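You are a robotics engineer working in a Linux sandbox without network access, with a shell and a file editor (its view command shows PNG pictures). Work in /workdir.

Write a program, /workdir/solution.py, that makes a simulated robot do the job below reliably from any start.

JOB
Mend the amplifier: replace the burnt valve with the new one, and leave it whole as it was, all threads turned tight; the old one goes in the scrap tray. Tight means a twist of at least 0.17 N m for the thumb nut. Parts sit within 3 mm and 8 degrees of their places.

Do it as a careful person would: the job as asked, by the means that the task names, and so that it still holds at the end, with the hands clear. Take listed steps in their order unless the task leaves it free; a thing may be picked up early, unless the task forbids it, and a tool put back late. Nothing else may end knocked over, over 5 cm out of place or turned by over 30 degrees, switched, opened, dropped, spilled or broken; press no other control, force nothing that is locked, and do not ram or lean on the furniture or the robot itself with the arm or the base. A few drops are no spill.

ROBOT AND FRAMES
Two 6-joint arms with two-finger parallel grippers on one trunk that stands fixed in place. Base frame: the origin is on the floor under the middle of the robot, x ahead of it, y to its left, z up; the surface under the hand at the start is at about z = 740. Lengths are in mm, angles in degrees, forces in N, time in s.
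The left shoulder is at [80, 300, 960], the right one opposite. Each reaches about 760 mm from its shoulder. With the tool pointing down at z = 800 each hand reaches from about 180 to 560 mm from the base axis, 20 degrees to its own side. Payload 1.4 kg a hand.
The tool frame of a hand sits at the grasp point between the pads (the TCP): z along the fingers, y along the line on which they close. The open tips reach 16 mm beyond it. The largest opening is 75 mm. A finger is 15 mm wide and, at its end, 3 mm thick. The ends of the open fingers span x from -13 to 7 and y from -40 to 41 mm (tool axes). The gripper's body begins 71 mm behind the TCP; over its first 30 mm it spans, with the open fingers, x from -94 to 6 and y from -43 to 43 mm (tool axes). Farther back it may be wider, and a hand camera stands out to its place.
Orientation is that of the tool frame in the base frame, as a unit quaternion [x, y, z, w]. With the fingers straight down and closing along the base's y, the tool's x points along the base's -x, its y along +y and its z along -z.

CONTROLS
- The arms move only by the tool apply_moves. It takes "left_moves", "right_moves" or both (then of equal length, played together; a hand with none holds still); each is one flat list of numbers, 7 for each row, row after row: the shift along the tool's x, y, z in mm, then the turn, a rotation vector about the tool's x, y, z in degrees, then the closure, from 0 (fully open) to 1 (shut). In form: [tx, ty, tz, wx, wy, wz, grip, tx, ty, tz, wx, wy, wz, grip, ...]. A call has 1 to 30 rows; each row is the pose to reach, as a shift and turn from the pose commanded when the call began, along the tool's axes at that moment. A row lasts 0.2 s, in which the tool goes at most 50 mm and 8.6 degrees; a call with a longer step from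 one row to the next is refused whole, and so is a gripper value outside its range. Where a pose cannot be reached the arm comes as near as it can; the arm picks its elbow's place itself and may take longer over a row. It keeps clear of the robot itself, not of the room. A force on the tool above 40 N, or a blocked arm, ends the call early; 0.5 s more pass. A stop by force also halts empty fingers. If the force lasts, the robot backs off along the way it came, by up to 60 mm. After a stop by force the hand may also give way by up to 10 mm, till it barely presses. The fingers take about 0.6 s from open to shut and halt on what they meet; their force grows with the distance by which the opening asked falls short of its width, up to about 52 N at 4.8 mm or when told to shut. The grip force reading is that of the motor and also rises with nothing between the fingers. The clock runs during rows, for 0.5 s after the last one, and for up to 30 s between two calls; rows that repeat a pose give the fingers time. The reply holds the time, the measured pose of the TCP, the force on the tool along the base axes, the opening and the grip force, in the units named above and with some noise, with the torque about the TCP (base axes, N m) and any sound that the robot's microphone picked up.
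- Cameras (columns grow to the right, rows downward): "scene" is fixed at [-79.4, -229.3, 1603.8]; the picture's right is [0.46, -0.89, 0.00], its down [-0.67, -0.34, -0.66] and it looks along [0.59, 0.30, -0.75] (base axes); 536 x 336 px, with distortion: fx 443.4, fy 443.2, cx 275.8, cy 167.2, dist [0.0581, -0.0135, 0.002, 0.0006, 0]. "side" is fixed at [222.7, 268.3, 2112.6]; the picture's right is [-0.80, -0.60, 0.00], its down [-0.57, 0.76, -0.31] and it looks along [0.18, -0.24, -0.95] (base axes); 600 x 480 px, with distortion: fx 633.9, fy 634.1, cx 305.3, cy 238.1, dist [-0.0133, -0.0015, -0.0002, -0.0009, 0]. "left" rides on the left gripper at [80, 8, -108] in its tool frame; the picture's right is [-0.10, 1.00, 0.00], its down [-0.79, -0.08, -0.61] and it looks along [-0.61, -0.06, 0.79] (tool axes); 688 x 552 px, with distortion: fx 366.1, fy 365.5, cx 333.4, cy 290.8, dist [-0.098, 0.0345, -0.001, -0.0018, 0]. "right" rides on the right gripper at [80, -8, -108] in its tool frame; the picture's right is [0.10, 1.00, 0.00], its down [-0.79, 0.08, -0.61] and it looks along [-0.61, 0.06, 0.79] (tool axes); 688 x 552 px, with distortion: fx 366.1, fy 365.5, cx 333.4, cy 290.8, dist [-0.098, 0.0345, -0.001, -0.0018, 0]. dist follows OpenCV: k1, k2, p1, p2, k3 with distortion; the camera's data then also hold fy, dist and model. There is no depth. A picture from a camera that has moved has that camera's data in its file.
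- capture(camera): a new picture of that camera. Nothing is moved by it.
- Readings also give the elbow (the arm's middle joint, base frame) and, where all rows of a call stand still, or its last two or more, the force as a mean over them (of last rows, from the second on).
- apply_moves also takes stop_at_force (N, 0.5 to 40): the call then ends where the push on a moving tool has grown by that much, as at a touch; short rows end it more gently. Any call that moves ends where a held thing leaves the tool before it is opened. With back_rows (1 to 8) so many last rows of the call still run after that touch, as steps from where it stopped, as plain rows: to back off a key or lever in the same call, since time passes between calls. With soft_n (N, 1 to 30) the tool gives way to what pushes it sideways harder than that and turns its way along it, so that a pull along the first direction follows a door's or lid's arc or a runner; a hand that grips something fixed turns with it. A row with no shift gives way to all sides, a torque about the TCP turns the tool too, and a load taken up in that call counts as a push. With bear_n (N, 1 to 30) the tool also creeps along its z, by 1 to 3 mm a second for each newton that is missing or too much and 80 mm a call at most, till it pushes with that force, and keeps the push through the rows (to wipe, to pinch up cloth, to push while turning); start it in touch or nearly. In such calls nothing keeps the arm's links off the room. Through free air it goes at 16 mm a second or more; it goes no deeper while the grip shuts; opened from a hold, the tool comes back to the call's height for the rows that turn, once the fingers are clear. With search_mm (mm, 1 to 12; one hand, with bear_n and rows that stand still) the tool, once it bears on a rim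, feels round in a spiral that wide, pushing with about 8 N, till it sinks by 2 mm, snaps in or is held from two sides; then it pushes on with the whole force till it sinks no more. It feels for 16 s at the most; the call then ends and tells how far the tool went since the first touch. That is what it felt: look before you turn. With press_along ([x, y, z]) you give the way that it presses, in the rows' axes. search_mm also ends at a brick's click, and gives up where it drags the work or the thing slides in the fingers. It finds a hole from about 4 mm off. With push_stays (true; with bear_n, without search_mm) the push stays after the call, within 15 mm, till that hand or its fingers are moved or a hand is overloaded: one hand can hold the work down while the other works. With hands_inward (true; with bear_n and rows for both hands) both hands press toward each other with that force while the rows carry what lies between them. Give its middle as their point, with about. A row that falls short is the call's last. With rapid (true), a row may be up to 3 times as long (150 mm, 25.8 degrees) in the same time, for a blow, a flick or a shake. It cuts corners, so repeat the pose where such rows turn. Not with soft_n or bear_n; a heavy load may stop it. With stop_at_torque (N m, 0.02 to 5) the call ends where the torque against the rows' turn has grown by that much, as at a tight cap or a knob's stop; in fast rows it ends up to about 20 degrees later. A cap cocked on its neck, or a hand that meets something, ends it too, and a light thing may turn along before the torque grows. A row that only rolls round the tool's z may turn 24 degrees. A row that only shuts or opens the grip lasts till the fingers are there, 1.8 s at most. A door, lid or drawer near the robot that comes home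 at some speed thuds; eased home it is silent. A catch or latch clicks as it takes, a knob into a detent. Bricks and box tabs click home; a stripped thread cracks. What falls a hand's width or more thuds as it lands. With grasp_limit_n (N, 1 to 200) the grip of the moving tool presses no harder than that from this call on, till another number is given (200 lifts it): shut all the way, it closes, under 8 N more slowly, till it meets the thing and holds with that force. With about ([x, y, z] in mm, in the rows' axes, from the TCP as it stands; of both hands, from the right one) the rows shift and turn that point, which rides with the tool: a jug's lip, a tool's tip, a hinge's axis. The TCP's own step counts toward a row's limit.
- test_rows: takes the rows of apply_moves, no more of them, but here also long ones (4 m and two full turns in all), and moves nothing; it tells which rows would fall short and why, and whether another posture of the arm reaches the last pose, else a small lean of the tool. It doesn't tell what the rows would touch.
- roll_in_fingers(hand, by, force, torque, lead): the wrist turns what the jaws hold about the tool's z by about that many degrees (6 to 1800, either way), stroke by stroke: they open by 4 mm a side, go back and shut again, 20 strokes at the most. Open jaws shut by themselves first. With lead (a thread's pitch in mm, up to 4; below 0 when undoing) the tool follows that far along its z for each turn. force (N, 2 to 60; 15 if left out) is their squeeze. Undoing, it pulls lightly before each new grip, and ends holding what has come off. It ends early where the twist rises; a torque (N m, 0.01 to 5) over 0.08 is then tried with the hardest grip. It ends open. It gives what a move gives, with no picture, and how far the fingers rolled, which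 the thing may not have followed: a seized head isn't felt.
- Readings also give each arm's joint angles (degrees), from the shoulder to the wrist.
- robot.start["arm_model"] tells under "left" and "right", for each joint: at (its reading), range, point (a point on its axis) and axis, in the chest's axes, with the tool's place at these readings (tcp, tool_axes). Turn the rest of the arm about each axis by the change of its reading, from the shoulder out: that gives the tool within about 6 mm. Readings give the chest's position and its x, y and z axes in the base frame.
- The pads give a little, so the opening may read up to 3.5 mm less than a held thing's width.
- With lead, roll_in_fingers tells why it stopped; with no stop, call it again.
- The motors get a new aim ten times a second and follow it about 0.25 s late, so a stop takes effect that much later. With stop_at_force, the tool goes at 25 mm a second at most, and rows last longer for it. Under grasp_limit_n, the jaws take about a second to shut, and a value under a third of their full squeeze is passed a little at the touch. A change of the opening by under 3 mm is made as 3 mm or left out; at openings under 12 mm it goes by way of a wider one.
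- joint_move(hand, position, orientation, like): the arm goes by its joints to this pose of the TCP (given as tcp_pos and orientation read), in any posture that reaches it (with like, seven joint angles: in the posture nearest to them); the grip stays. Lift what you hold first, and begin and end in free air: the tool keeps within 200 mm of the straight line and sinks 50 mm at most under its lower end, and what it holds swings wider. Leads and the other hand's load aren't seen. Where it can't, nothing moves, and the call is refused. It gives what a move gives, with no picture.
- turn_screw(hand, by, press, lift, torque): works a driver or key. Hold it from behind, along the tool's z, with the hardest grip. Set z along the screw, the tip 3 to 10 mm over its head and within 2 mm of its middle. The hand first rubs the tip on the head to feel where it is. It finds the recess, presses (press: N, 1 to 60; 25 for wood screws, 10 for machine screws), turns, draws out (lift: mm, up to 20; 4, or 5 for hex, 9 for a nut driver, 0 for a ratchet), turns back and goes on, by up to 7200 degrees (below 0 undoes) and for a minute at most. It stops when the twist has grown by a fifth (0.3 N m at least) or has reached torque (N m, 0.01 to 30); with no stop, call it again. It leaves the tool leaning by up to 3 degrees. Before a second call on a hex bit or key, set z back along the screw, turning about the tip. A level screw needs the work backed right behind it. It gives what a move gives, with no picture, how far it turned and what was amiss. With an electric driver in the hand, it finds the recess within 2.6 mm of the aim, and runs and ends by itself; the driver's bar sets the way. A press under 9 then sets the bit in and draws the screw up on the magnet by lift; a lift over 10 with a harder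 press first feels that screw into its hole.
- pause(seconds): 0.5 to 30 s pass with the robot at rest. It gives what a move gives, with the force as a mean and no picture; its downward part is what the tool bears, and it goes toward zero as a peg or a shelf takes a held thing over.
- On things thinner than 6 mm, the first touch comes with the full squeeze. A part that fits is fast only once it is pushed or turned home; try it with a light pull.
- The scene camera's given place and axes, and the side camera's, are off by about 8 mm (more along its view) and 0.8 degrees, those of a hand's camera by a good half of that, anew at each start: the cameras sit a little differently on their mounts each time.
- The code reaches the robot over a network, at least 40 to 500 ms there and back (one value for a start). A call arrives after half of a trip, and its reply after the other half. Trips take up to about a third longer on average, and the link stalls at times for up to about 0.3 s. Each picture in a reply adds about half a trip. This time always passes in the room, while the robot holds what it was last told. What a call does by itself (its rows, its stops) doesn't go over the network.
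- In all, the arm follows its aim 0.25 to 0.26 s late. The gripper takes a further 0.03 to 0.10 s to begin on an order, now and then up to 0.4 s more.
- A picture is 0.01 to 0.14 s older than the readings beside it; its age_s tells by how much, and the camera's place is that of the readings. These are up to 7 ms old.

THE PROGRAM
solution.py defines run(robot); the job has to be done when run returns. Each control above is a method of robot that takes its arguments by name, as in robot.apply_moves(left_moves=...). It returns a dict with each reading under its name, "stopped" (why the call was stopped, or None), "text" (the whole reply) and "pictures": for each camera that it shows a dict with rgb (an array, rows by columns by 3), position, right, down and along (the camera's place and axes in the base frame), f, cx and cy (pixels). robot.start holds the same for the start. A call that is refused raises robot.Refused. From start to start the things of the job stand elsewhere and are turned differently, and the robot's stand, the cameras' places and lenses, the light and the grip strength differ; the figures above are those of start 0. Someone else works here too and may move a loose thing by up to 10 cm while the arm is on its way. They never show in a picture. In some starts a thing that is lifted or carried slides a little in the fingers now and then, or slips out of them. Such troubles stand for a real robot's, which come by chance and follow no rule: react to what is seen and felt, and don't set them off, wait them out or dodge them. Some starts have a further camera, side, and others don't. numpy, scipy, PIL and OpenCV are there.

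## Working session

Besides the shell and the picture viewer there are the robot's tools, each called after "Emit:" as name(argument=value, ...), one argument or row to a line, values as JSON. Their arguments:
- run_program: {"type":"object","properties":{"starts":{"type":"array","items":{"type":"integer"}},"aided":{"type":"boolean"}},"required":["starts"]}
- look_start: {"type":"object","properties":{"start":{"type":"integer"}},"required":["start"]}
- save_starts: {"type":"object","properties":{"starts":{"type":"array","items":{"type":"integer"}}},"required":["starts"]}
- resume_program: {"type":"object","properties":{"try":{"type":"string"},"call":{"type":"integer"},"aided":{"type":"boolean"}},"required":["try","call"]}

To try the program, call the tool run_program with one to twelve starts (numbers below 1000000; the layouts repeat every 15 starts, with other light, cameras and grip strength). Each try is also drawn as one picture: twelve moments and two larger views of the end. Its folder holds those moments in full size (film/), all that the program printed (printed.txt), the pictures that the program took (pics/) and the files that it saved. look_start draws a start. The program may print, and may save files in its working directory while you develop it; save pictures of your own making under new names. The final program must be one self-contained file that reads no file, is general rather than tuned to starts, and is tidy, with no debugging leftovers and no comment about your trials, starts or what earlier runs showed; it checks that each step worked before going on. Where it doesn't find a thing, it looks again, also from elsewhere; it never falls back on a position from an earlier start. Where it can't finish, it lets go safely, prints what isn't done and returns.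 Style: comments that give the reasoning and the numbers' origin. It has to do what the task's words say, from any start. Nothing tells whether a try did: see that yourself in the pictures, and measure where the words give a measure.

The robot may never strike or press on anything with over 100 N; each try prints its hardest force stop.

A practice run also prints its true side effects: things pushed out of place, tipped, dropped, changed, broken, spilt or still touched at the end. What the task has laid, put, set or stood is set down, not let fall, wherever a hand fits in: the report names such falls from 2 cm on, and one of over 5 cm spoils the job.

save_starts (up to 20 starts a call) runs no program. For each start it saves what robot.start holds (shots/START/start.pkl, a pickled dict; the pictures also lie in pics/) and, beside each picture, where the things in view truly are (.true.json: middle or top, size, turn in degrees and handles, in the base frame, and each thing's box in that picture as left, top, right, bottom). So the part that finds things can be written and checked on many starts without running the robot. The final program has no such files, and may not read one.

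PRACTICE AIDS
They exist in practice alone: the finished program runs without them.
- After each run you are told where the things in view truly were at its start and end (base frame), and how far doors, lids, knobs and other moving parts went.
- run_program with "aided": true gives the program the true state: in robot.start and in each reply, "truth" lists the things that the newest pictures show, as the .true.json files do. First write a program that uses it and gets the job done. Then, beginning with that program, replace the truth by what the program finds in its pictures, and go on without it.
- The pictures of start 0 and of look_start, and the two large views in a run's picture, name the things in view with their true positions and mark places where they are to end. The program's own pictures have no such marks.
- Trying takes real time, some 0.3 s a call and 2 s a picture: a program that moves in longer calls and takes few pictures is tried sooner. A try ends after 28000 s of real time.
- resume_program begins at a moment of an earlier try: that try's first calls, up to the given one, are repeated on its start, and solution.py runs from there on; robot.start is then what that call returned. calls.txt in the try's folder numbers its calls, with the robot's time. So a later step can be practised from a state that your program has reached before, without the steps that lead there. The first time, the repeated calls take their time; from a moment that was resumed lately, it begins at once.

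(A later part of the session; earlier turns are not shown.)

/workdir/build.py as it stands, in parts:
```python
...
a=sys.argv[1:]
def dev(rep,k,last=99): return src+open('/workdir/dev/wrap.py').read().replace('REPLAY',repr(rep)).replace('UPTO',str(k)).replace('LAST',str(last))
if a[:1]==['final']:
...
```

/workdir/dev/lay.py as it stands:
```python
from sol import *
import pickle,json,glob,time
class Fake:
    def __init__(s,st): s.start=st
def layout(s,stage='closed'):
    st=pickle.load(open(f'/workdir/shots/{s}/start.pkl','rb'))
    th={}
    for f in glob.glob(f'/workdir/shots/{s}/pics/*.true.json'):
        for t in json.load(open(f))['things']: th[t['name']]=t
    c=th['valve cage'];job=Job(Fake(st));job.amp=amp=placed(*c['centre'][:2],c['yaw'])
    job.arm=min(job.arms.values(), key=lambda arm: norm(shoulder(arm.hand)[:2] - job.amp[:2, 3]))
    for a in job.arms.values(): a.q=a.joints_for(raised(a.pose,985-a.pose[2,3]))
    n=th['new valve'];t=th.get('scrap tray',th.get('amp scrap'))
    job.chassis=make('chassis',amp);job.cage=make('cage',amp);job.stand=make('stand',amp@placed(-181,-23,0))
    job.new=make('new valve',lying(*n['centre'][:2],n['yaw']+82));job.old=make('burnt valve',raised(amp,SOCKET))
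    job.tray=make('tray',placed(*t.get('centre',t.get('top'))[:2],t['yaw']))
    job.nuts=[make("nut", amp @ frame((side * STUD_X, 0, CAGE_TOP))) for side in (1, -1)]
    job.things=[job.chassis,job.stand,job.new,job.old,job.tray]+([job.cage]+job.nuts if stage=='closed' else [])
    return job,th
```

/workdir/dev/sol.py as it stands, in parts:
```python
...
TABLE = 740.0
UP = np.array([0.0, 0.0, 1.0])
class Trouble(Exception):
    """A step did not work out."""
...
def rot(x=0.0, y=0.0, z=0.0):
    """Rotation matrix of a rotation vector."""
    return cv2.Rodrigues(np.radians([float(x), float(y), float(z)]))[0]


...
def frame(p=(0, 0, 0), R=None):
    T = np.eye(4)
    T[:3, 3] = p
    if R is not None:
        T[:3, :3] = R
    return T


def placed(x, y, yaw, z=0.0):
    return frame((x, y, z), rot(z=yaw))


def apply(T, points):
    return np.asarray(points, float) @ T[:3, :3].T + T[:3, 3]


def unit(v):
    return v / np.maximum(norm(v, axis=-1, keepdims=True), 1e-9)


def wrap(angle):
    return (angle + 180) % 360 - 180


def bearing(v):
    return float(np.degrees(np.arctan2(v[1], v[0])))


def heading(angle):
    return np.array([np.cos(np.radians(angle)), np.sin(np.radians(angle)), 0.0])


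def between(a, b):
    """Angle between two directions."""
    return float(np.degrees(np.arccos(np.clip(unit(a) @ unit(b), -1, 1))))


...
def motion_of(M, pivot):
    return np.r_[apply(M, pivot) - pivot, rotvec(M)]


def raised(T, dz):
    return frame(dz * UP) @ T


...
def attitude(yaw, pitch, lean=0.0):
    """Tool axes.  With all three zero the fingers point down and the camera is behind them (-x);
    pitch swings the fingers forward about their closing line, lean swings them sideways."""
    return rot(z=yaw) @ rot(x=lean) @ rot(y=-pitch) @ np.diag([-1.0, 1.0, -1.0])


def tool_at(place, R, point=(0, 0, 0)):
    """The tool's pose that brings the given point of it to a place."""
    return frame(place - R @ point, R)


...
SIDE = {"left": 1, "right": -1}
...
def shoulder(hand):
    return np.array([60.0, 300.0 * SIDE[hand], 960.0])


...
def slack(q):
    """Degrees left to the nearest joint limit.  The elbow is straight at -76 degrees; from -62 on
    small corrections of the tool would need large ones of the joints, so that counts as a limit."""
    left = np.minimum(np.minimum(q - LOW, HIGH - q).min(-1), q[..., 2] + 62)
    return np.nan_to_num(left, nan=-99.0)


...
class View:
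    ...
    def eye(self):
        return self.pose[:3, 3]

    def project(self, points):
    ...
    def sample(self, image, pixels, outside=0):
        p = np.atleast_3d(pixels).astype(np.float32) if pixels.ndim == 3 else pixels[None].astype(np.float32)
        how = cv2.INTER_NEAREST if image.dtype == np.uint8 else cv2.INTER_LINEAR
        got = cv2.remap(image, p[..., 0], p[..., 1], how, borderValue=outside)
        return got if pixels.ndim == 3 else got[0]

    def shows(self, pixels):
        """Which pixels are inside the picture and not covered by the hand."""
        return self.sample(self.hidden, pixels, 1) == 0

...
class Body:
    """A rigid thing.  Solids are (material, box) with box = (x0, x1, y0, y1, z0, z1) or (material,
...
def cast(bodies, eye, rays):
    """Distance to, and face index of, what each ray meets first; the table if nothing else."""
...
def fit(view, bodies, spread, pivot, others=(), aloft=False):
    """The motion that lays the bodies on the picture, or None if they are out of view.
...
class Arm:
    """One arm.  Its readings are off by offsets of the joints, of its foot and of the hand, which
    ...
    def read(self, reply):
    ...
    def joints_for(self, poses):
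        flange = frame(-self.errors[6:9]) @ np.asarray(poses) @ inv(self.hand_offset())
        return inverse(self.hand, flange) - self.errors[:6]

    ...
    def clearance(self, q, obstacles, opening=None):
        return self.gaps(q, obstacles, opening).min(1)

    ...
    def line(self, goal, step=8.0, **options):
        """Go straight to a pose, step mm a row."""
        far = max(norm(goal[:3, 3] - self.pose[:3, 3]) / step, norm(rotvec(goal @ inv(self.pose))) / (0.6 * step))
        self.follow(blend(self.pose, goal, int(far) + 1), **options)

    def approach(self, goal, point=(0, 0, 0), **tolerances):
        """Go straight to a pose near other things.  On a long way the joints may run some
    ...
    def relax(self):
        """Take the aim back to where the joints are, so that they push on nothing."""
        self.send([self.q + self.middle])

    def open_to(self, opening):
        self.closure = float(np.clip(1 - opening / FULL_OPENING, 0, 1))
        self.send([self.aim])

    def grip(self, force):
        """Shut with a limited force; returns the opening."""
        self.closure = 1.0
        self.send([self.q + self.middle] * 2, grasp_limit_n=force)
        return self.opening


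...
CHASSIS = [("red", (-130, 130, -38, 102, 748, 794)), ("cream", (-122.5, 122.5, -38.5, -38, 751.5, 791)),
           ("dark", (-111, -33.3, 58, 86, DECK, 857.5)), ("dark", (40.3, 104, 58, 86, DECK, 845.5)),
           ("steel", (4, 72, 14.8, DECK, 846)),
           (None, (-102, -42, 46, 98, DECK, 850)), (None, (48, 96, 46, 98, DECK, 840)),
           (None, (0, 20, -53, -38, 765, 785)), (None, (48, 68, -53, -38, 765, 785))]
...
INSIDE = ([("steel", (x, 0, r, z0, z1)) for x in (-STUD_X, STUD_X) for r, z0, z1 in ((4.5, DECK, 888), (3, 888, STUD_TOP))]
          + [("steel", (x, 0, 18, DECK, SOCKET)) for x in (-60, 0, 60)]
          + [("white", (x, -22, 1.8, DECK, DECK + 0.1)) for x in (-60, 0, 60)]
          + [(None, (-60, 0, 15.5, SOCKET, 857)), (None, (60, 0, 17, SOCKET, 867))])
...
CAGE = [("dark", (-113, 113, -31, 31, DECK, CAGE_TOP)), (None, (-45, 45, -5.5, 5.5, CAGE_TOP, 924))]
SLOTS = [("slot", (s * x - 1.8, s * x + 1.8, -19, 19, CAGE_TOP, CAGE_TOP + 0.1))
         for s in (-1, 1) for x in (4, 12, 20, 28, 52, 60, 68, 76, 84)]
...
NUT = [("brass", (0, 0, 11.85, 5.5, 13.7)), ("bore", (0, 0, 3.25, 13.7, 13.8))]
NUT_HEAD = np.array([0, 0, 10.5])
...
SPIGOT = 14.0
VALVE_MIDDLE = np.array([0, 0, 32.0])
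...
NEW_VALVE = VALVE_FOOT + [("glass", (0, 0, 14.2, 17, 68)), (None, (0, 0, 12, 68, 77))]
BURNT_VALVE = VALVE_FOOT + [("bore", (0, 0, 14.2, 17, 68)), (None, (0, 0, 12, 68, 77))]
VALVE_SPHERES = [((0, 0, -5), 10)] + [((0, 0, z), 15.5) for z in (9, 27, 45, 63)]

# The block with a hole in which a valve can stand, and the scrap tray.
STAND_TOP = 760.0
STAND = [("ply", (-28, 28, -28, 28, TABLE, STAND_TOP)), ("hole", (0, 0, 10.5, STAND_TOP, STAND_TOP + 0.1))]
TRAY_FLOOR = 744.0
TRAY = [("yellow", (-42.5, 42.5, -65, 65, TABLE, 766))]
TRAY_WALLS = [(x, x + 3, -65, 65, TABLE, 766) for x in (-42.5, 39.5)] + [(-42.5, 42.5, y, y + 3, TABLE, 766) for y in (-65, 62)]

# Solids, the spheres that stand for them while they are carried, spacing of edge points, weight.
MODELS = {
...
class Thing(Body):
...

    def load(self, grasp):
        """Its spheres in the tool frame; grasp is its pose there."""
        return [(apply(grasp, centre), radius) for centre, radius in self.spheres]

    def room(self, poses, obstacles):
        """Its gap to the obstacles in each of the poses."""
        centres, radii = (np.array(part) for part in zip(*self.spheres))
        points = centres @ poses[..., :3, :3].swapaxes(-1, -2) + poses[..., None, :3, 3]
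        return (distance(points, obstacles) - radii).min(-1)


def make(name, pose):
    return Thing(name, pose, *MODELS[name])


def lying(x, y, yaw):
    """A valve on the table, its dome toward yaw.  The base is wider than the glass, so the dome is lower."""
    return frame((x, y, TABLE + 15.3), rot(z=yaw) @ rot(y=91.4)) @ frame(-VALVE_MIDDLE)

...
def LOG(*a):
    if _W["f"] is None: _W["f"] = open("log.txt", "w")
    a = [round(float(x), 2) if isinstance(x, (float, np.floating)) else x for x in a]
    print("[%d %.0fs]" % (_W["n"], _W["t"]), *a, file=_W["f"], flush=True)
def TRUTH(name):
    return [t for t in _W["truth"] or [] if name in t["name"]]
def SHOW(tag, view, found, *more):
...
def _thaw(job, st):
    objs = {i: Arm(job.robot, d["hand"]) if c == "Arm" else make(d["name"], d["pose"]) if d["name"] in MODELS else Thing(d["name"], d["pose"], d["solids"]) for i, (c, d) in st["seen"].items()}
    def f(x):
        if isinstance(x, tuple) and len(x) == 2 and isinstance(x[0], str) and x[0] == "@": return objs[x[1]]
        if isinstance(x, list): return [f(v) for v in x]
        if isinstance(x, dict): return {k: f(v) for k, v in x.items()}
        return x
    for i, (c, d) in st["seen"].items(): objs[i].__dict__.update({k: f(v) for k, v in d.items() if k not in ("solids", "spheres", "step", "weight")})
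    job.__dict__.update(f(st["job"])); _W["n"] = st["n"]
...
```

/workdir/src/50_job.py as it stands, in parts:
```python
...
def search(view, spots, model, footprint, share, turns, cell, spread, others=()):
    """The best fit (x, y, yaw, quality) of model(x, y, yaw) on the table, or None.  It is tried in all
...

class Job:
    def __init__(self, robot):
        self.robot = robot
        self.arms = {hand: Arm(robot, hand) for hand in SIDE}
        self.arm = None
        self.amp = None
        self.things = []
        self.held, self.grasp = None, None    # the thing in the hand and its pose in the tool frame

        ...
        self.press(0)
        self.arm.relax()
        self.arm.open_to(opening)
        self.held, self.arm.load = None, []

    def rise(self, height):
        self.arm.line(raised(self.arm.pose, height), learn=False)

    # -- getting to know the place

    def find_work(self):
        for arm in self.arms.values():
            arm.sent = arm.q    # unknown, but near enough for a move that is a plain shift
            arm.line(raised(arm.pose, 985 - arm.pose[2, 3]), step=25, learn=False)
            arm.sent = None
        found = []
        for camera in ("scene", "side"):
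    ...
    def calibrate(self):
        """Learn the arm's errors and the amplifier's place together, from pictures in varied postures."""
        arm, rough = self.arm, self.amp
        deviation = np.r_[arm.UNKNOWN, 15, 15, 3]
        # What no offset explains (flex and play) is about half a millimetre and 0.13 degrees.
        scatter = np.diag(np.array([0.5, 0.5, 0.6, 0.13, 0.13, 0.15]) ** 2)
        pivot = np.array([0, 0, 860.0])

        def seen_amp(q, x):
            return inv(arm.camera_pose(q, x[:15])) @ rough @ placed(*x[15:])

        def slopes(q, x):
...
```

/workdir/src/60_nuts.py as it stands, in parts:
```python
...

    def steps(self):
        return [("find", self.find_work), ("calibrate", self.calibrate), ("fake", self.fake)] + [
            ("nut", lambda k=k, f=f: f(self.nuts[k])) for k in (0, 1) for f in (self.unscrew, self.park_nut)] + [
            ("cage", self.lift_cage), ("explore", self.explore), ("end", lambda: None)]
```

```bash
cd /workdir && python3 - <<'E'
p='src/50_job.py'
s=open(p).read()
a=s.index('class Job:');b=s.index('    # -- getting to know the place')
s=s[:a]+'''def white_line(view, valve):
    """The turn about its axis that brings the model's line onto the valve's, or None if that isn't seen."""
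    angles = np.arange(360.0)
    normals = np.c_[np.sin(np.radians(angles)), -np.cos(np.radians(angles)), 0 * angles]
    points = apply(valve.pose, 15.8 * normals[:, None] + np.arange(4, 14.0)[:, None] * UP)
    facing = (unit(view.eye - points[:, 5]) * (normals @ valve.pose[:3, :3].T)).sum(1)
    pixels = view.project(points)
    grey = np.median(view.sample(view.smooth, pixels).mean(2), 1)
    # The line is 2 mm or 8 degrees wide with black on both sides; the sheen of lamps is much wider.
    sides = np.maximum(np.roll(grey, 10), np.roll(grey, -10))
    ridge = np.log((grey + 10) / (sides + 10)) * (facing > 0.4 * facing.max()) * view.shows(pixels).all(1)
    peak = int(ridge.argmax())
    LOG("  line", peak, ridge[peak], facing[peak] / facing.max())
    if ridge[peak] < 0.35:
        return None
    around = np.arange(peak - 9, peak + 10)
    weights = np.maximum(grey[around % 360] - (grey[peak] + sides[peak]) / 2, 0)
    return float(wrap(weights @ around / weights.sum()))


def backed(poses, by=45.0):
    """Tool poses drawn back from a grip, half along the fingers and half up."""
    poses = np.array(poses)
    poses[..., :3, 3] += by * unit(UP - poses[..., :3, 2])
    return poses


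def turned(pose, step):
    """A pose in all turns about its own z."""
    return np.asarray(pose)[..., None, :, :] @ np.array([placed(0, 0, yaw) for yaw in np.arange(0, 360, step)])


class Job:
    def __init__(self, robot):
        self.robot = robot
        self.arms = {hand: Arm(robot, hand) for hand in SIDE}
        self.arm = None
        self.amp = None
        self.things = []
        self.held, self.grasp = None, None    # the thing in the hand and its pose in the tool frame
        self.rng = np.random.default_rng(0)
        # Points of the table round the amplifier (in its frame), and which of them were seen bare.
        self.ground = np.mgrid[-420:420:6, -360:230:6, TABLE:TABLE + 1].reshape(3, -1).T
        self.bare = np.zeros(len(self.ground), bool)

    # -- the room

    def obstacles(self, *but):
        """Boxes: the other arm, the robot's stand and mast, the leaflet, the wall and the things."""
        idle = next(arm for arm in self.arms.values() if arm is not self.arm)
        centres, radii = idle.spheres(idle.q)
        low, high = (centres[0] - radii[:, None]).min(0), (centres[0] + radii[:, None]).max(0)
        boxes = [(np.eye(4), np.c_[low, high].ravel()), (np.eye(4), (-150, 140, -450, 450, 0, 900)),
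                 (np.eye(4), (-120, 40, -60, 60, 0, 1800)),
                 (self.amp, (-400, 700, 200, 600, TABLE, 1020)), (self.amp, (-900, -400, -900, 600, 0, 2000))]
        if not self.things:
            boxes.append((self.amp, (-130, 130, -53, 102, TABLE, 915)))
        return boxes + [box for thing in self.things if thing not in (self.held, *but) for box in thing.boxes()]

    def travel(self, goal):
        """Go through free air, above whatever small things lie about."""
        self.arm.travel(goal, self.obstacles() + [(self.amp, (-900, 900, -900, 900, 0, TABLE + 20))])

    def outward(self, place):
        return bearing(place[:2] - shoulder(self.arm.hand)[:2])

    # -- looking

    def look(self):
        if self.held:
            self.held.pose = self.arm.pose @ self.grasp
        return self.arm.look()

    def in_sight(self, eye, points, *but):
        others = [thing for thing in self.things if thing not in but]
        return cast(others, eye, unit(points - eye))[0] > norm(points - eye, axis=1) - 3

    def view_of(self, target, direction=UP, thing=None, reach=(170, 260)):
        """A picture of a place, as nearly from the given direction as the arm allows."""
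        arm, poses = self.arm, []
        for yaw, pitch, lean, far in self.rng.uniform((-115, -40, -35, reach[0]), (115, 45, 35, reach[1]), (1500, 4)):
            R = attitude(self.outward(target) + yaw, pitch, lean) @ arm.mount[:3, :3]
            poses.append(frame(target - far * unit(R @ (0, -0.42, 1)), R))    # above the finger tips
        eyes, poses = np.array(poses)[:, :3, 3], poses @ inv(arm.mount)
        q = arm.joints_for(poses)
        good = np.flatnonzero((slack(q) > 4) & (arm.clearance(q, self.obstacles()) > 25) & (poses[:, 2, 3] > TABLE + 70))
        cost = [between(eyes[i] - target, direction) + 0.1 * np.abs(q[i] - arm.q).max() for i in good]
        for i in good[np.argsort(cost)]:
            if self.in_sight(eyes[i], target + 25 * np.array([heading(a) for a in (0, 90, 180, 270)]), thing).all():
                self.travel(poses[i])
                return self.look()
        raise Trouble("no place to look from")

    def match(self, view, things, spread, pivot, axes=np.eye(3)):
        """The motion that lays the things on the picture.  spread: how far they may be off, along
        and about the given axes."""
        others = [thing for thing in self.things if thing not in things]
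        found = fit(view, things, np.kron(np.eye(2), axes) * spread, pivot, others, aloft=self.held in things)
        LOG("  match", things[0].name, found and (round(found.quality, 2), round(found.support), motion_of(found.motion, np.array(pivot))))
        SHOW("match", view, found)
        if not found or found.quality < things[0].least or found.support < 10:
            raise Trouble("the %s is not where it should be" % things[0].name)
        return found.motion

    def refit(self, view, thing, shift, turn):
        """Correct the pose of a thing that rests on something."""
        spread = [shift, shift, 1.2, 0.3, 0.3, turn]
        thing.pose = self.match(view, [thing], spread, apply(thing.pose, thing.middle)) @ thing.pose

    def open_table(self, view, *but):
        """Which ground points a picture shows, and their colour features less those of the wood."""
        points = apply(self.amp, self.ground)
        pixels = view.project(points)
        seen = view.shows(pixels) & (unit(points - view.eye) @ view.pose[:3, 2] > 0.6) & (norm(points - view.eye, axis=1) < 520)
        seen[seen] = self.in_sight(view.eye, points[seen], *but)
        if seen.sum() < 100:
            raise Trouble("the table is hidden")
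        colours = view.sample(view.features, pixels[seen])
        warmth = colours[:, 1] + colours[:, 2]
        return seen, colours - np.median(colours[warmth >= np.percentile(warmth, 40)], 0)

    def note_bare(self, view):
        seen, tint = self.open_table(view)
        # Shade and sheen change the wood's brightness and fade it, but keep its hue.
        self.bare[seen] = (np.abs(tint[:, 1] - tint[:, 2]) < 0.3) & (np.abs(tint[:, 1] + tint[:, 2]) < 0.62)

    def spot(self, view, thing):
        """Seek a thing all over the table in a picture; returns its pose or None."""
        seen, tint = self.open_table(view, thing)
        pose, footprint, turns, coloured = SOUGHT[thing.name]
        spots = apply(self.amp, self.ground[seen][coloured(*tint.T)])
        # What is seen in front of the table lies nearer to the camera.
        spots += (view.eye - spots) * 15 / (view.eye[2] - TABLE)
        found = search(view, spots, lambda *place: [Body(thing.solids, pose(*place), 4.0)], footprint, 0.2, turns, 5.0,
                       [4, 4, 1, 0.2, 0.2, 4], [other for other in self.things if other is not thing])
        LOG("  spot", thing.name, found and (apply(inv(self.amp), (*found[:2], 0))[:2], round(wrap(found[2] - bearing(self.amp[:2, 0]))), round(found[3], 2)))
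        return pose(*found[:3]) if found and found[3] > thing.least else None

    def sweep_table(self):
        """Pictures of the table round the amplifier."""
        for x, y in ((-200, -80), (-230, 80), (-40, -130), (-300, -150), (-130, -220), (110, -170), (-330, 30), (-190, 160)):
            try:
                view = self.view_of(apply(self.amp, (x, y, TABLE + 15)), reach=(240, 330))
                self.note_bare(view)
            except Trouble:
                continue
            yield view

    def find(self, *missing):
        """Seek things that stand on the table."""
        missing = list(missing)
        self.things = [thing for thing in self.things if thing not in missing]
        for view in self.sweep_table():
            for thing in missing[:]:
                if (pose := self.spot(view, thing)) is not None:
                    thing.pose = pose
                    self.things.append(thing)
                    missing.remove(thing)
            if not missing:
                return
        raise Trouble("the %s is nowhere to be seen" % missing[0].name)

    def locate(self, thing):
        """Measure from near where a thing on the table is now; it may have been moved."""
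        for attempt in range(3):
            if thing not in self.things:
                self.find(thing)
            view = self.view_of(apply(thing.pose, thing.middle), thing=thing)
            try:
                return self.refit(view, thing, 4, 4)
            except Trouble:
                if attempt or (pose := self.spot(view, thing)) is None:
                    self.things.remove(thing)
                else:
                    thing.pose = pose
        raise Trouble("the %s can't be made out" % thing.name)

    def free_places(self, thing, places):
        """The gap round a thing in each of some places on the table, to obstacles and to what isn't bare."""
        # A single cell that looks odd among bare ones is grain.
        bare = self.bare.reshape(len(np.unique(self.ground[:, 0])), -1).astype(np.uint8)
        gaps = 6 * cv2.distanceTransform(np.pad(cv2.medianBlur(bare, 3), 1), cv2.DIST_L2, 5)
        centres, radii = (np.array(part) for part in zip(*thing.spheres))
        points = np.einsum("nij,sj->nsi", (inv(self.amp) @ places)[:, :2], np.c_[centres, np.ones(len(radii))])
        cells = np.clip(np.int32((points - self.ground[0, :2]) / 6 + 1.5), 0, np.array(gaps.shape) - 1)
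        return np.minimum((gaps[cells[..., 0], cells[..., 1]] - radii).min(1), thing.room(places, self.obstacles(thing)))

    # -- choosing grips

    def rate(self, poses, thing, lift):
        """Merit of tool poses for taking or leaving a thing, with the ways back from there and up."""
        merit, obstacles = np.where(poses[..., 2, 2] < -0.3, 1.0, -9.0), self.obstacles(thing)
        for way in (poses, backed(poses), raised(poses, lift)):
            good = merit > -1
            if good.any():
                merit[good] = np.minimum(merit[good], self.arm.merit(way[good], obstacles, thing.opening))
        return merit

    def best_place(self, thing, grasp, places, lift, costs=0.0):
        """Of the places (arranged in any shape) for a thing that is held so, the best with its merit."""
        merit = self.rate(places @ inv(grasp), thing, lift) - costs
        best = np.unravel_index(merit.argmax(), merit.shape)
        return merit[best], places[best]

    def best_hold(self, thing, holds, hold_costs, places, lifts, place_costs=0.0):
        """The best way to take a thing so that it can be put in one of the places, and its merit.
        holds: tool poses in the thing's frame; those in one row serve equally well for the places."""
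        taking = self.rate(thing.pose @ holds, thing, lifts[0])
        best = -9.0, None
        for row in np.argsort(hold_costs - taking.max(1))[:40]:
            if taking[row].max() - hold_costs[row] <= max(best[0], -1):
                break
            hold = holds[row, taking[row].argmax()]
            putting = self.best_place(thing, inv(hold), places, lifts[1], place_costs)[0]
            best = max(best, (min(taking[row].max(), putting) - hold_costs[row], hold), key=lambda b: b[0])
        LOG("  hold", thing.name, best[0], best[1] is not None and (best[1][:3, 3], best[1][:3, 2]))
        return best

    # -- handling

    def take(self, thing):
        self.held, self.grasp = thing, inv(self.arm.pose) @ thing.pose
        self.arm.load = thing.load(self.grasp)
        self.press(-thing.weight)

    def press(self, force):
        """From the next move on, push the held thing down (or draw it up) with this force."""
        self.arm.effort = -force * UP, apply(self.grasp, self.held.middle)

    def let_go(self):
        self.held.pose = self.arm.pose @ self.grasp
        self.press(0)
        self.arm.relax()
        self.arm.open_to(self.held.opening)
        self.held, self.arm.load = None, []

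    def rise(self, height):
        self.arm.line(raised(self.arm.pose, height), learn=False)

    def back_off(self):
        self.arm.line(backed(self.arm.pose), learn=False)

    def pick(self, thing, hold, force, turn=2.0):
        arm = self.arm
        arm.open_to(thing.opening)
        self.travel(backed(thing.pose @ hold))
        self.refit(self.look(), thing, 2, turn)
        arm.approach(thing.pose @ hold, level=0.8, height=1.2, turn=1.5)
        width = arm.grip(force)
        LOG("  grip", thing.name, width)
        self.take(thing)
        if abs(width - thing.width) > 3:
            raise Trouble("the fingers missed the %s" % thing.name)

    def check_grasp(self, shift=3.0, turn=4.0):
        """Measure how the held thing lies in the fingers: it can only slide and turn between the pads."""
        thing, view = self.held, self.look()
        if abs(self.arm.opening - thing.width) > 3:
            raise Trouble("the %s has slipped out of the fingers" % thing.name)
        spread = [shift, 0.7, shift, 0.7, turn, 0.7]
        thing.pose = self.match(view, [thing], spread, self.arm.pose[:3, 3], self.arm.pose[:3, :3]) @ thing.pose
        self.take(thing)
        return view

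    def set_down(self, place):
        """Put the held thing on something flat."""
        arm = self.arm
        self.travel(raised(place, 30) @ inv(self.grasp))
        self.check_grasp()
        down = place @ inv(self.grasp)
        arm.approach(raised(down, 5), level=1.0, height=2.5, turn=1.5)
        self.press(2)
        arm.line(raised(down, -2), step=1.5, learn=False)
        LOG("  set down", motion_of(arm.pose @ inv(down), down[:3, 3]))
        self.let_go()
        self.back_off()

'''+s[b:]
open(p,'w').write(s)

p='src/40_parts.py'
s=open(p).read()
a=s.index('# Solids, the spheres');b=s.index('    def load(')
s=s[:a]+'''# Of each thing: its solids; the point about which it is fitted; the spacing of its edge points; the
# least share of them that a true match finds; and, if it is carried, the spheres that stand for it,
# its weight, its width in the fingers and the opening with which they come to it.
VALVE = dict(middle=VALVE_MIDDLE, step=1.5, least=0.2, weight=0.4, width=27.5, opening=36,
             spheres=[((0, 0, -5), 10)] + [((0, 0, z), 15.5) for z in (9, 27, 45, 63)])
MODELS = {
    "chassis": dict(solids=CHASSIS + INSIDE, middle=(0, 0, 830), step=2.5, least=0.2),
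    "cage": dict(solids=CAGE + SLOTS, middle=(0, 0, 880), step=3.0, least=0.3, weight=2.85, width=9.5, opening=32,
                 spheres=[((x, y, z), 14) for x in np.linspace(-103, 103, 8) for y in (-20, 20) for z in (808, 843, 880)]),
    "nut": dict(solids=NUT, middle=NUT_HEAD, step=1.5, least=0.3, weight=0.3, width=23, opening=36, spheres=[((0, 0, 9), 12)]),
    "new valve": dict(solids=NEW_VALVE, **VALVE),
    "burnt valve": dict(solids=BURNT_VALVE, **VALVE),
    "stand": dict(solids=STAND, middle=(0, 0, STAND_TOP), step=2.0, least=0.35),
    "tray": dict(solids=TRAY, middle=(0, 0, 760), step=3.0, least=0.25),
}


class Thing(Body):
    """A body that the arm has to keep clear of."""

    def __init__(self, name, pose=None):
        self.name = name
        self.__dict__.update(MODELS[name])
        super().__init__(self.solids, pose, self.step)

    def boxes(self):
        if self.name == "tray":
            return [(self.pose, wall) for wall in TRAY_WALLS]
        sizes = [s if len(s) == 6 else (s[0] - s[2], s[0] + s[2], s[1] - s[2], s[1] + s[2], s[3], s[4])
                 for _, s in self.solids]
        return [(self.pose, s) for s in sizes if s[5] - s[4] > 3]

'''+s[b:]
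s=s.replace('''def make(name, pose):
    return Thing(name, pose, *MODELS[name])


''','')
s=s.replace('''VALVE_SPHERES = [((0, 0, -5), 10)] + [((0, 0, z), 15.5) for z in (9, 27, 45, 63)]
''','')
s+='''

# How a thing is sought on the table: its pose at a place, its footprint, the turns that differ, and
# its colour (brightness, red over green, green over blue, each less that of the wood).
SOUGHT = {
    "new valve": (lying, (-32, 36, -14, 14), range(0, 360, 6), lambda light, red, yellow: red + yellow < -0.5),
    "stand": (placed, (-28, 28, -28, 28), range(0, 90, 8), lambda light, red, yellow: (red < -0.1) & (yellow - red > 0.08) & (light > 0)),
    "tray": (placed, (-42, 42, -65, 65), range(0, 180, 4), lambda light, red, yellow: yellow - red > 0.45),
}
'''
open(p,'w').write(s)

import re
for p in('src/50_job.py','dev/lay.py'):
    s=open(p).read();s=re.sub(r'\bmake\(','Thing(',s);open(p,'w').write(s)
s=open('dev/wrap.py').read()
s=s.replace('''make(d["name"], d["pose"]) if d["name"] in MODELS else Thing(d["name"], d["pose"], d["solids"])''','''Thing(d["name"], d["pose"])''')
s=s.replace('''if k not in ("solids", "spheres", "step", "weight")''','''if c == "Arm" or k not in MODELS[d["name"]]''')
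open('dev/wrap.py','w').write(s)

open('src/55_valves.py','w').write('''
    def survey(self):
        self.stand, self.tray, self.new = Thing("stand"), Thing("tray"), Thing("new valve")
        self.find(self.stand, self.tray, self.new)

    # -- the valves
    # The new valve lies on the table.  No grip that reaches it there fits between the other valves, so
    # it is taken aslant, stood in the block, and taken again from above.

    @staticmethod
    def valve_holds(pitches, heights, depths=(8,)):
        """Rows of grips across a valve's glass, in all turns about it, and the figures of each row.
        At pitch 0 the fingers point along the valve to its foot; its axis passes the tool at z = depth."""
        figures = np.array([(p, h, d) for p in pitches for h in heights for d in depths], float)
        holds = [tool_at(h * UP, attitude(0, p), (-2, 0, d)) for p, h, d in figures]
        return turned(np.eye(4), 6) @ np.array(holds)[:, None], figures.T

    def upending_hold(self):
        holds, (pitch, _, _) = self.valve_holds((-60, -52, -45, 53, 59, 65), (42, 54))
        # With a pitch below 0 the camera looks along the valve and sees little of its foot.
        return self.best_hold(self.new, holds, 0.25 * (pitch < 0), turned(raised(self.stand.pose, STAND_TOP), 6), (30, 25))

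    def lay_out_valve(self):
        """Lay the new valve in the open, turned so that it can be upended."""
        valve, out = self.new, self.outward(self.amp[:, 3])
        places = np.array([lying(*apply(self.amp, (x, y, 0))[:2], out + yaw)
                           for x in range(-300, 130, 20) for y in range(-260, -80, 20) for yaw in range(0, 360, 20)])
        places = places[self.free_places(valve, places) > 25]
        upending = self.valve_holds([59], [54])[0][0]
        upending = upending[(places[:1] @ upending)[:, 2, 2].argmin()] if len(places) else upending[0]
        merit = self.rate(places @ upending, valve, 30)
        good = self.rng.permutation(np.flatnonzero(merit > max(merit.max(initial=0) - 0.2, 0.4)))[:60]
        # It may be laid down rolled a little, as the grip needs.
        places = places[good, None] @ np.array([placed(0, 0, roll) for roll in (0, -15, 15, -30, 30)])
        costs = np.array([0, 0.05, 0.05, 0.15, 0.15])
        holds, (_, height, depth) = self.valve_holds((-110, -95, -80, -65, 60, 75, 90, 105), (30, 42, 54), (8, 11, 14))
        upper = (valve.pose @ holds)[0, :, 2, 1]
        holds = holds[:, np.abs(upper) < 0.65].reshape(-1, 1, 4, 4)
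        hold_costs = np.repeat((depth - 8) / 25 + (height - 30) / 300, len(holds) // len(depth))
        merit, hold = self.best_hold(valve, holds, hold_costs, places, (30, 30), costs) if len(good) else (-9, None)
        if merit < -0.9:
            raise Trouble("no grip on the new valve")
        self.pick(valve, hold, 25)
        self.rise(30)
        self.check_grasp()
        self.set_down(self.best_place(valve, self.grasp, places, 30, costs)[1])

    def stand_valve(self):
        valve = self.new
        for _ in range(3):
            self.locate(valve)
            merit, hold = self.upending_hold()
            if merit > 0.3:
                break
            self.lay_out_valve()
        else:
            raise Trouble("the new valve can't be upended")
        self.pick(valve, hold, 30)
        self.rise(30)
        self.check_grasp()
        self.into_stand(self.best_place(valve, self.grasp, turned(raised(self.stand.pose, STAND_TOP), 4), 25)[1])

    def into_stand(self, seat):
        arm = self.arm
        self.travel(raised(seat, SPIGOT + 14) @ inv(self.grasp))
        view = self.check_grasp()
        before = self.stand.pose
        self.refit(view, self.stand, 2, 1)
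        seat = raised(placed(*self.stand.pose[:2, 3], bearing(seat[:2, 0])), STAND_TOP + self.stand.pose[2, 3])
        self.insert(seat, SPIGOT, (0, 0, -SPIGOT), 2)
        self.let_go()
        self.back_off()

    def insert(self, seat, depth, tip, force):
        """Lower the held thing by depth onto its seat."""
        arm = self.arm
        goal, point = seat @ inv(self.grasp), apply(self.grasp, tip)
        arm.approach(raised(goal, depth + 4), point, level=0.4, height=2)
        self.press(force)
        arm.line(raised(goal, -2), step=1.5, learn=False)
        LOG("  insert", motion_of(arm.pose @ inv(goal), apply(goal, point)), arm.reply[arm.hand + "_contact_force"], [(t["centre"], t["yaw"], t["tilt"]) for t in TRUTH(self.held.name)])

    def tray_places(self):
        """Poses of a valve in the tray, as flat as may be, and what its fall from each of them costs."""
        places, falls = [], []
        for tilt in (55, 65, 75, 85):
            for yaw in (-36, -18, 0, 18, 36, 144, 162, 180, 198, 216):
                for spare in (1, 7):
                    # The lower edge of the base is lowest; the middle comes to rest 16 mm above the floor.
                    height = 32 * np.cos(np.radians(tilt)) + 15.5 * np.sin(np.radians(tilt)) + spare
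                    R = rot(z=90 + yaw) @ rot(y=tilt)
                    middle = (TRAY_FLOOR + height) * UP - heading(90 + yaw) * (4 + 32 * (1 - np.sin(np.radians(tilt))))
                    places.append(self.tray.pose @ tool_at(middle, R, VALVE_MIDDLE))
                    falls.append(height - 15.5 + abs(wrap(2 * yaw)) / 20)
        return turned(places, 12), np.array(falls)[:, None] / 40

    def pulling_hold(self):
        holds, (pitch, _, _) = self.valve_holds(range(-35, 56, 10), (46, 56))
        places, costs = self.tray_places()
        return self.best_hold(self.old, holds, np.abs(pitch - 12) / 500, places, (30, 30), costs)
''')
E
git init -q 2>/dev/null; python3 build.py; cd dev; cat > p3.py <<'E'
from lay import *
import sol,os,sys;os.chdir('/tmp')
sol.LOG=lambda *a:None
for s in map(int,sys.argv[1:]):
    o=[]
    for early in (0,1):
        job,th=layout(s,'open');t=time.time()
        if early: job.new.pose=raised(job.stand.pose,STAND_TOP)
        m,h=job.pulling_hold()
        if h is None: o.append('none');continue
        P,c=job.tray_places();m2,pl=job.best_place(job.old,inv(h),P,30,c);T=pl@h
        o.append('m %.2f pitch %3.0f h %.0f tilt %.0f z %.0f lean %3.0f (%.0fs)'%(m,np.degrees(np.arctan2(-h[2,0],-h[2,2])),h[2,3],between(pl[:3,2],UP),apply(pl,VALVE_MIDDLE)[2]-759.5,np.degrees(np.arcsin(T[2,1])),time.time()-t))
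    print('%2d r %.0f'%(s,norm(job.tray.pose[:2,3]-shoulder(job.arm.hand)[:2])),*o,sep=' | ')
E
(python3 p3.py 0 1 2 3 4 5 6 7 & python3 p3.py 8 9 10 11 12 13 14; wait) | sort -n
```

```text
 0 r 667 | m 0.53 pitch -25 h 54 tilt 75 z 9 lean -23 (1s) | m 0.52 pitch -25 h 54 tilt 75 z 9 lean -23 (1s)
 1 r 640 | m 0.61 pitch -35 h 64 tilt 75 z 9 lean  12 (1s) | m 0.34 pitch -35 h 64 tilt 55 z 17 lean  29 (1s)
 2 r 586 | m 0.68 pitch -35 h 54 tilt 75 z 9 lean   0 (2s) | m 0.68 pitch -35 h 54 tilt 75 z 9 lean   0 (2s)
 3 r 529 | m 0.56 pitch   5 h 64 tilt 55 z 17 lean  42 (1s) | m 0.53 pitch  -5 h 54 tilt 55 z 17 lean   5 (1s)
 4 r 502 | m 0.54 pitch  -5 h 64 tilt 55 z 17 lean  10 (1s) | m 0.39 pitch  -5 h 64 tilt 55 z 17 lean -19 (1s)
 5 r 549 | m 0.54 pitch  15 h 63 tilt 55 z 17 lean  48 (1s) | m 0.54 pitch  -5 h 54 tilt 55 z 17 lean  15 (1s)
 6 r 634 | m 0.46 pitch  55 h 49 tilt 55 z 17 lean  33 (1s) | m 0.37 pitch  55 h 49 tilt 65 z 13 lean  37 (1s)
 7 r 635 | m 0.53 pitch -35 h 64 tilt 75 z 9 lean -35 (1s) | m 0.37 pitch  35 h 61 tilt 55 z 17 lean  48 (1s)
 8 r 636 | m 0.54 pitch -25 h 54 tilt 65 z 13 lean  22 (1s) | m 0.26 pitch -35 h 64 tilt 55 z 17 lean  29 (1s)
 9 r 600 | m 0.66 pitch -35 h 64 tilt 75 z 9 lean   6 (1s) | m 0.41 pitch -35 h 64 tilt 65 z 13 lean  16 (1s)
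10 r 598 | m 0.67 pitch -35 h 64 tilt 75 z 9 lean   0 (1s) | m 0.67 pitch -35 h 64 tilt 75 z 9 lean   0 (2s)
11 r 654 | m 0.44 pitch -35 h 64 tilt 65 z 13 lean  32 (1s) | m 0.41 pitch -35 h 64 tilt 65 z 13 lean  32 (1s)
12 r 508 | m 0.55 pitch -15 h 64 tilt 65 z 13 lean  16 (1s) | m 0.55 pitch -15 h 64 tilt 65 z 13 lean  16 (1s)
13 r 401 | m 0.68 pitch -35 h 54 tilt 75 z 9 lean   0 (2s) | m 0.68 pitch -35 h 54 tilt 75 z 9 lean   0 (2s)
14 r 622 | m 0.48 pitch -15 h 64 tilt 65 z 13 lean  16 (1s) | m 0.34 pitch  55 h 59 tilt 55 z 17 lean  29 (1s)
```

```bash
cd /workdir && sed -i 's|return turned(places, 12), np.array(falls)\[:, None\] / 40|return turned(places, 12), np.array(falls)[:, None] / 30|' src/55_valves.py && python3 build.py && cd dev && cat > p4.py <<'E'
from lay import *
import sol,os,sys;os.chdir('/tmp')
sol.LOG=lambda *a:None
class Stop(Exception):pass
def desc(job,h):
    T=job.new.pose@h
    return 'pitch %3.0f at %s lean %3.0f tipz %.0f'%(np.degrees(np.arctan2(norm(h[:2,2])*np.sign(-h[2,0]),-h[2,2])),apply(inv(h),[0,0,0]).round(),np.degrees(np.arcsin(T[2,1])),apply(T,(0,0,16))[2])
for s in map(int,sys.argv[1:]):
    job,th=layout(s);t=time.time();job.bare=(job.ground[:,1]>-300)&(job.ground[:,0]<170)&(job.ground[:,0]>-390)
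    m,h=job.upending_hold();o=['direct %.2f'%m,desc(job,h) if h is not None else '']
    if m<.3:
        bh=job.best_hold
        def best_hold(*a):
            r=bh(*a);o.append('relay %.2f'%r[0]);return r
        job.best_hold=best_hold
        def pick(thing,hold,f): o.append(desc(job,hold));job.held=thing;job.grasp=inv(hold)
        job.pick=pick;job.rise=lambda h:0;job.check_grasp=lambda:0
        def sd(p): job.new.pose=p;job.held=None;o.append('to %s %.0f'%(apply(inv(job.amp)@p,VALVE_MIDDLE)[:2].round(),wrap(bearing(p[:2,2])-bearing(job.amp[:2,0]))))
        job.set_down=sd
        try: job.lay_out_valve();job.best_hold=bh;o.append('then %.2f'%job.upending_hold()[0])
        except Trouble as e:o.append(e)
    print('%2d'%s,*o,'%.0fs'%(time.time()-t),sep=' | ')
E
(python3 p4.py 0 1 2 3 4 5 6 7 & python3 p4.py 8 9 10 11 12 13 14; wait) | sort -n
```

```text
 0 | direct -9.00 |  | relay 0.54 | pitch -95 at [-32.  -0.  11.] lean -18 tipz 754 | to [ -20. -180.] -85 | then 0.77 | 1s
 1 | direct -9.00 |  | relay 0.66 | pitch -95 at [-32.   0.   8.] lean -12 tipz 751 | to [ -20. -180.] -85 | then 0.77 | 1s
 2 | direct 0.77 | pitch  65 at [47.  0. 31.] lean   0 tipz 748 | 0s
 3 | direct 0.47 | pitch  65 at [36.  0. 26.] lean   0 tipz 749 | 0s
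 4 | direct -0.21 | pitch  65 at [47. -0. 31.] lean  12 tipz 749 | relay 0.66 | pitch -110 at [-30.   0.   4.] lean -12 tipz 754 | to [-160. -180.] -20 | then 0.80 | 2s
 5 | direct 0.39 | pitch  59 at [44.  0. 36.] lean   0 tipz 749 | 0s
 6 | direct 0.30 | pitch -60 at [-38.  -0.  29.] lean   0 tipz 747 | relay 0.88 | pitch -95 at [-32.  -0.   5.] lean   0 tipz 747 | to [ -20. -180.] -85 | then 0.83 | 1s
 7 | direct -9.00 |  | relay -0.54 | pitch -110 at [-30.   0.   4.] lean  24 tipz 754 | to [ -80. -200.] -65 | then 0.76 | 0s
 8 | direct -9.00 |  | relay -0.11 | pitch 105 at [27. -0.  6.] lean -30 tipz 753 | to [  80. -180.] -145 | then 0.84 | 0s
 9 | direct -9.00 |  | relay -0.49 | pitch -110 at [-30.   0.   4.] lean  24 tipz 754 | to [-140. -220.] -56 | then 0.53 | 1s
10 | direct -9.00 |  | relay 0.74 | pitch -110 at [-30.   0.   1.] lean  -6 tipz 751 | to [ -60. -200.] -85 | then 0.84 | 1s
11 | direct -9.00 |  | relay 0.53 | pitch 105 at [27. -0.  6.] lean -18 tipz 753 | to [  60. -140.] -145 | then 0.76 | 1s
12 | direct 0.01 | pitch  65 at [47. -0. 31.] lean  12 tipz 749 | relay 0.58 | pitch  90 at [28.  0. 14.] lean  18 tipz 753 | to [-300. -100.] 72 | then 0.73 | 1s
13 | direct -9.00 |  | relay 0.28 | pitch 105 at [27.  0.  6.] lean -24 tipz 753 | to [  40. -200.] -125 | then 0.75 | 0s
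14 | direct 0.46 | pitch -60 at [-38.  -0.  29.] lean   0 tipz 747 | 0s
```

```bash
cd /workdir && python3 - <<'E'
p='src/55_valves.py'
s=open(p).read()
s=s.replace("self.valve_holds((-110, -95, -80, -65, 60, 75, 90, 105), (30, 42, 54), (8, 11, 14))","self.valve_holds([*range(-140, -59, 10), *range(55, 126, 10)], (9, 30, 42, 54), (8, 11, 14))")
s=s.replace("(height - 30) / 300","np.abs(height - 30) / 200")
open(p,'w').write(s)
E
python3 build.py; cd dev; (python3 p4.py 0 1 4 6 7 & python3 p4.py 8 9 10 11 12 13; wait) | sort -n
```

```text
 0 | direct -9.00 |  | relay 0.55 | pitch -90 at [-32.   0.  14.] lean -18 tipz 753 | to [ -20. -180.] -85 | then 0.77 | 1s
 1 | direct -9.00 |  | relay 0.66 | pitch -100 at [-32.   0.   6.] lean -12 tipz 751 | to [ -60. -200.] -85 | then 0.77 | 1s
 4 | direct -0.21 | pitch  65 at [47. -0. 31.] lean  12 tipz 749 | relay 0.66 | pitch -110 at [-30.   0.   4.] lean -12 tipz 754 | to [-160. -180.] -20 | then 0.80 | 2s
 6 | direct 0.30 | pitch -60 at [-38.  -0.  29.] lean   0 tipz 747 | relay 0.88 | pitch -100 at [-32.  -0.   3.] lean   0 tipz 748 | to [ -60. -200.] -85 | then 0.84 | 1s
 7 | direct -9.00 |  | relay 0.67 | pitch 125 at [5. 0. 6.] lean   0 tipz 751 | to [  60. -160.] -145 | then 0.83 | 1s
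 8 | direct -9.00 |  | relay 0.07 | pitch 105 at [ 7. -0. 12.] lean -30 tipz 754 | to [  60. -140.] -145 | then 0.76 | 0s
 9 | direct -9.00 |  | relay 0.54 | pitch 125 at [5. 0. 6.] lean   0 tipz 751 | to [  60. -180.] -136 | then 0.84 | 1s
10 | direct -9.00 |  | relay 0.75 | pitch -100 at [-11.   0.   6.] lean   0 tipz 748 | to [ -80. -200.] -65 | then 0.83 | 1s
11 | direct -9.00 |  | relay 0.54 | pitch -90 at [-32.  -0.  14.] lean  18 tipz 753 | to [ -60. -180.] -65 | then 0.76 | 1s
12 | direct 0.01 | pitch  65 at [47. -0. 31.] lean  12 tipz 749 | relay 0.59 | pitch  85 at [28. -0. 17.] lean  18 tipz 754 | to [  80. -160.] -8 | then 0.77 | 2s
13 | direct -9.00 |  | relay 0.45 | pitch 105 at [ 7. -0. 12.] lean -18 tipz 754 | to [  60. -200.] -125 | then 0.75 | 0s
```

```bash
cd /workdir && python3 - <<'E'
p='src/60_nuts.py'
s=open(p).read()
a=s.index('    def check_grasp');
open('dev/old_60.py','w').write(s)
s=s[:a]
open(p,'w').write(s)
open('src/80_steps.py','w').write('''
    def steps(self):
        return [("find", self.find_work), ("calibrate", self.calibrate), ("survey", self.survey), ("stand", self.stand_valve), ("end", lambda: None)]
''')
s=open('src/50_job.py').read().replace('thing.width) > 3:','thing.width) > 3.5:').replace('arm.UNKNOWN, 15, 15, 3]','arm.UNKNOWN, 18, 18, 3]');open('src/50_job.py','w').write(s)
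s=open('src/40_parts.py').read().replace('width=27.5','width=28.5');open('src/40_parts.py','w').write(s)
E
cat > dev/lg.sh <<'E'
#!/bin/bash
# lg.sh RUNPREFIX [from-step] : filtered logs
for d in /workdir/runs/$1*; do echo "=== $(basename $d)"; awk -v k="${2:-0}" '/STEP/{if($4>=k)p=1} p' $d/log.txt | grep -v -e ' cal ' -e '    x ' -e settle -e stroke -e tips $3 | sed 's/np.float64//g; s/array//g; s/  */ /g' | cut -c1-${W:-190}; done
E
chmod +x dev/lg.sh; python3 build.py
```

```text
(no output)
```

Emit:
run_program(
  starts=[0,3],
  aided=true,
)

```text
start 0: the program ran to its end; ended at 10 s after 4 calls; force stops 0; side effects: none; picture: runs/016_start0/film.png
truly, at the start (base frame, mm): valve cage middle [425.0, -170.0, 860.0], turned -135.0 degrees; preamp valve middle [467.0, -128.0, 821.0], turned -135.0 degrees; new valve middle [414.0, -79.0, 755.0], turned 144.0 degrees; rectifier valve middle [383.0, -213.0, 826.0], turned -135.0 degrees; thumb nut middle [496.0, -99.0, 897.0], turned -135.0 degrees; thumb nut middle [354.0, -242.0, 897.0], turned -135.0 degrees; burnt valve middle [425.0, -170.0, 831.0], turned -135.0 degrees; amp scrap top [660.0, -9.0, 744.0], turned 168.0 degrees; amplifier chassis middle [448.0, -193.0, 822.0], turned -135.0 degrees; amplifier tone knob middle [352.0, -180.0, 775.0], turned to -135.0 degrees (shut -135.0, open 135.0); red bar magnet middle [319.0, -401.0, 752.0], turned -135.0 degrees; blue bar magnet middle [349.0, -431.0, 752.0], turned -135.0 degrees; brass base plate middle [270.0, -352.0, 760.0], turned -135.0 degrees; amplifier volume knob middle [386.0, -146.0, 775.0], turned to -135.0 degrees (shut -135.0, open 135.0); bass pickup cover middle [395.0, -482.0, 750.0], turned -135.0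 degrees; cream bobbin middle [163.0, -441.0, 746.0], turned -135.0 degrees
truly, at the end (base frame, mm): valve cage middle [425.0, -170.0, 860.0], turned -135.0 degrees; preamp valve middle [467.0, -128.0, 821.0], turned -135.0 degrees; new valve middle [414.0, -79.0, 755.0], turned 144.0 degrees; rectifier valve middle [383.0, -213.0, 826.0], turned -135.0 degrees; thumb nut middle [496.0, -99.0, 897.0], turned -135.0 degrees; thumb nut middle [354.0, -242.0, 897.0], turned -135.0 degrees; burnt valve middle [425.0, -170.0, 831.0], turned -135.0 degrees; amp scrap top [660.0, -9.0, 744.0], turned 168.0 degrees; amplifier chassis middle [448.0, -193.0, 822.0], turned -135.0 degrees; amplifier tone knob middle [352.0, -180.0, 775.0], turned to -135.0 degrees (shut -135.0, open 135.0); red bar magnet middle [319.0, -401.0, 752.0], turned -135.0 degrees; amplifier volume knob middle [386.0, -146.0, 775.0], turned to -135.0 degrees (shut -135.0, open 135.0); brass base plate middle [270.0, -352.0, 760.0], turned -135.0 degrees; blue bar magnet middle [349.0, -431.0, 752.0], turned -135.0 degrees; bass pickup cover middle [395.0, -482.0, 750.0], turned -135.0 degrees; leaflet middle [709.0, -285.0, 873.0], turned -124.0 degrees
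truly, parts that move: amplifier tone knob turns from -135 (shut) to 135 (open) degrees: -135 at the start, -135 to -135 on the way, -135 at the end; amplifier volume knob turns from -135 (shut) to 135 (open) degrees: -135 at the start, -135 to -135 on the way, -135 at the end
    return _wrapfunc(a, 'argmax', axis=axis, out=out, **kwds)
    return _wrapit(obj, method, *args, **kwds)
    result = getattr(arr, method)(*args, **kwds)
ValueError: attempt to get argmax of an empty sequence

start 3: the program ran to its end; ended at 12 s after 4 calls; force stops 0; side effects: none; picture: runs/016_start3/film.png
truly, at the start (base frame, mm): valve cage middle [471.0, 130.0, 860.0], turned -90.0 degrees; preamp valve middle [471.0, 190.0, 821.0], turned -90.0 degrees; new valve middle [363.0, 336.0, 755.0], turned -65.0 degrees; rectifier valve middle [471.0, 70.0, 826.0], turned -90.0 degrees; thumb nut middle [471.0, 231.0, 897.0], turned -90.0 degrees; thumb nut middle [471.0, 29.0, 897.0], turned -90.0 degrees; burnt valve middle [471.0, 130.0, 831.0], turned -90.0 degrees; amp scrap top [587.0, 348.0, 744.0], turned -104.0 degrees; black bobbin middle [477.0, -364.0, 746.0], turned -90.0 degrees; cream bobbin middle [477.0, -246.0, 746.0], turned -90.0 degrees; amplifier volume knob middle [426.0, 120.0, 775.0], turned to -135.0 degrees (shut -135.0, open 135.0); amplifier chassis middle [503.0, 130.0, 822.0], turned -90.0 degrees; scrap tray middle [587.0, 348.0, 753.0], turned -104.0 degrees; brass base plate middle [490.0, -108.0, 760.0], turned -90.0 degrees; amplifier tone knob middle [426.0, 72.0, 775.0], turned to -135.0 degrees (shut -135.0, open 135.0); red bar magnet middle [559.0, -108.0, 752.0], turned -90.0 degrees
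truly, at the end (base frame, mm): valve cage middle [471.0, 130.0, 860.0], turned -90.0 degrees; preamp valve middle [471.0, 190.0, 821.0], turned -90.0 degrees; new valve middle [363.0, 336.0, 755.0], turned -65.0 degrees; rectifier valve middle [471.0, 70.0, 826.0], turned -90.0 degrees; thumb nut middle [471.0, 231.0, 897.0], turned -90.0 degrees; thumb nut middle [471.0, 29.0, 897.0], turned -90.0 degrees; burnt valve middle [471.0, 130.0, 831.0], turned -90.0 degrees; amp scrap top [587.0, 348.0, 744.0], turned -104.0 degrees; black bobbin middle [477.0, -364.0, 746.0], turned -90.0 degrees; cream bobbin middle [477.0, -246.0, 746.0], turned -90.0 degrees; amplifier volume knob middle [426.0, 120.0, 775.0], turned to -135.0 degrees (shut -135.0, open 135.0); amplifier chassis middle [503.0, 130.0, 822.0], turned -90.0 degrees; scrap tray middle [587.0, 348.0, 753.0], turned -104.0 degrees; amplifier tone knob middle [426.0, 72.0, 775.0], turned to -135.0 degrees (shut -135.0, open 135.0); brass base plate middle [490.0, -108.0, 760.0], turned -90.0 degrees; red bar magnet middle [559.0, -108.0, 752.0], turned -90.0 degrees
truly, parts that move: amplifier volume knob turns from -135 (shut) to 135 (open) degrees: -135 at the start, -135 to -135 on the way, -135 at the end; amplifier tone knob turns from -135 (shut) to 135 (open) degrees: -135 at the start, -135 to -135 on the way, -135 at the end
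    return _wrapfunc(a, 'argmax', axis=axis, out=out, **kwds)
    return _wrapit(obj, method, *args, **kwds)
    result = getattr(arr, method)(*args, **kwds)
ValueError: attempt to get argmax of an empty sequence
```

```bash
cd /workdir && dev/lg.sh 016 2
```

```text
=== 016_start0
=== 016_start3
```

```bash
cd /workdir && cat runs/016_start0/log.txt | head -20
```

```text
[0 0s] STEP 0 find call 0 real 0.02
[4 4s] amp [(np.float64(448.08718027251115), np.float64(-166.77433337155733), -134.3085973665643, np.float64(0.492692761081484)), (np.float64(410.43921947314993), np.float64(-160.1527674981997), -135.00981739156313, np.float64(0.45696474225980827))]
[4 4s] STEP 1 calibrate call 4 real 17.55
[4 4s] Traceback (most recent call last):
  File "solution.py", line 1593, in run
    try: _run(r)
         ~~~~^^^
  File "solution.py", line 1507, in run
    step()
    ~~~~^^
  File "solution.py", line 1585, in go
    try: step()
         ~~~~^^
  File "solution.py", line 1318, in calibrate
    arm.travel(poses[good[np.argmax(gains)]], self.obstacles(), gap - 5)
                          ~~~~~~~~~^^^^^^^
    return _wrapfunc(a, 'argmax', axis=axis, out=out, **kwds)
    return _wrapit(obj, method, *args, **kwds)
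```

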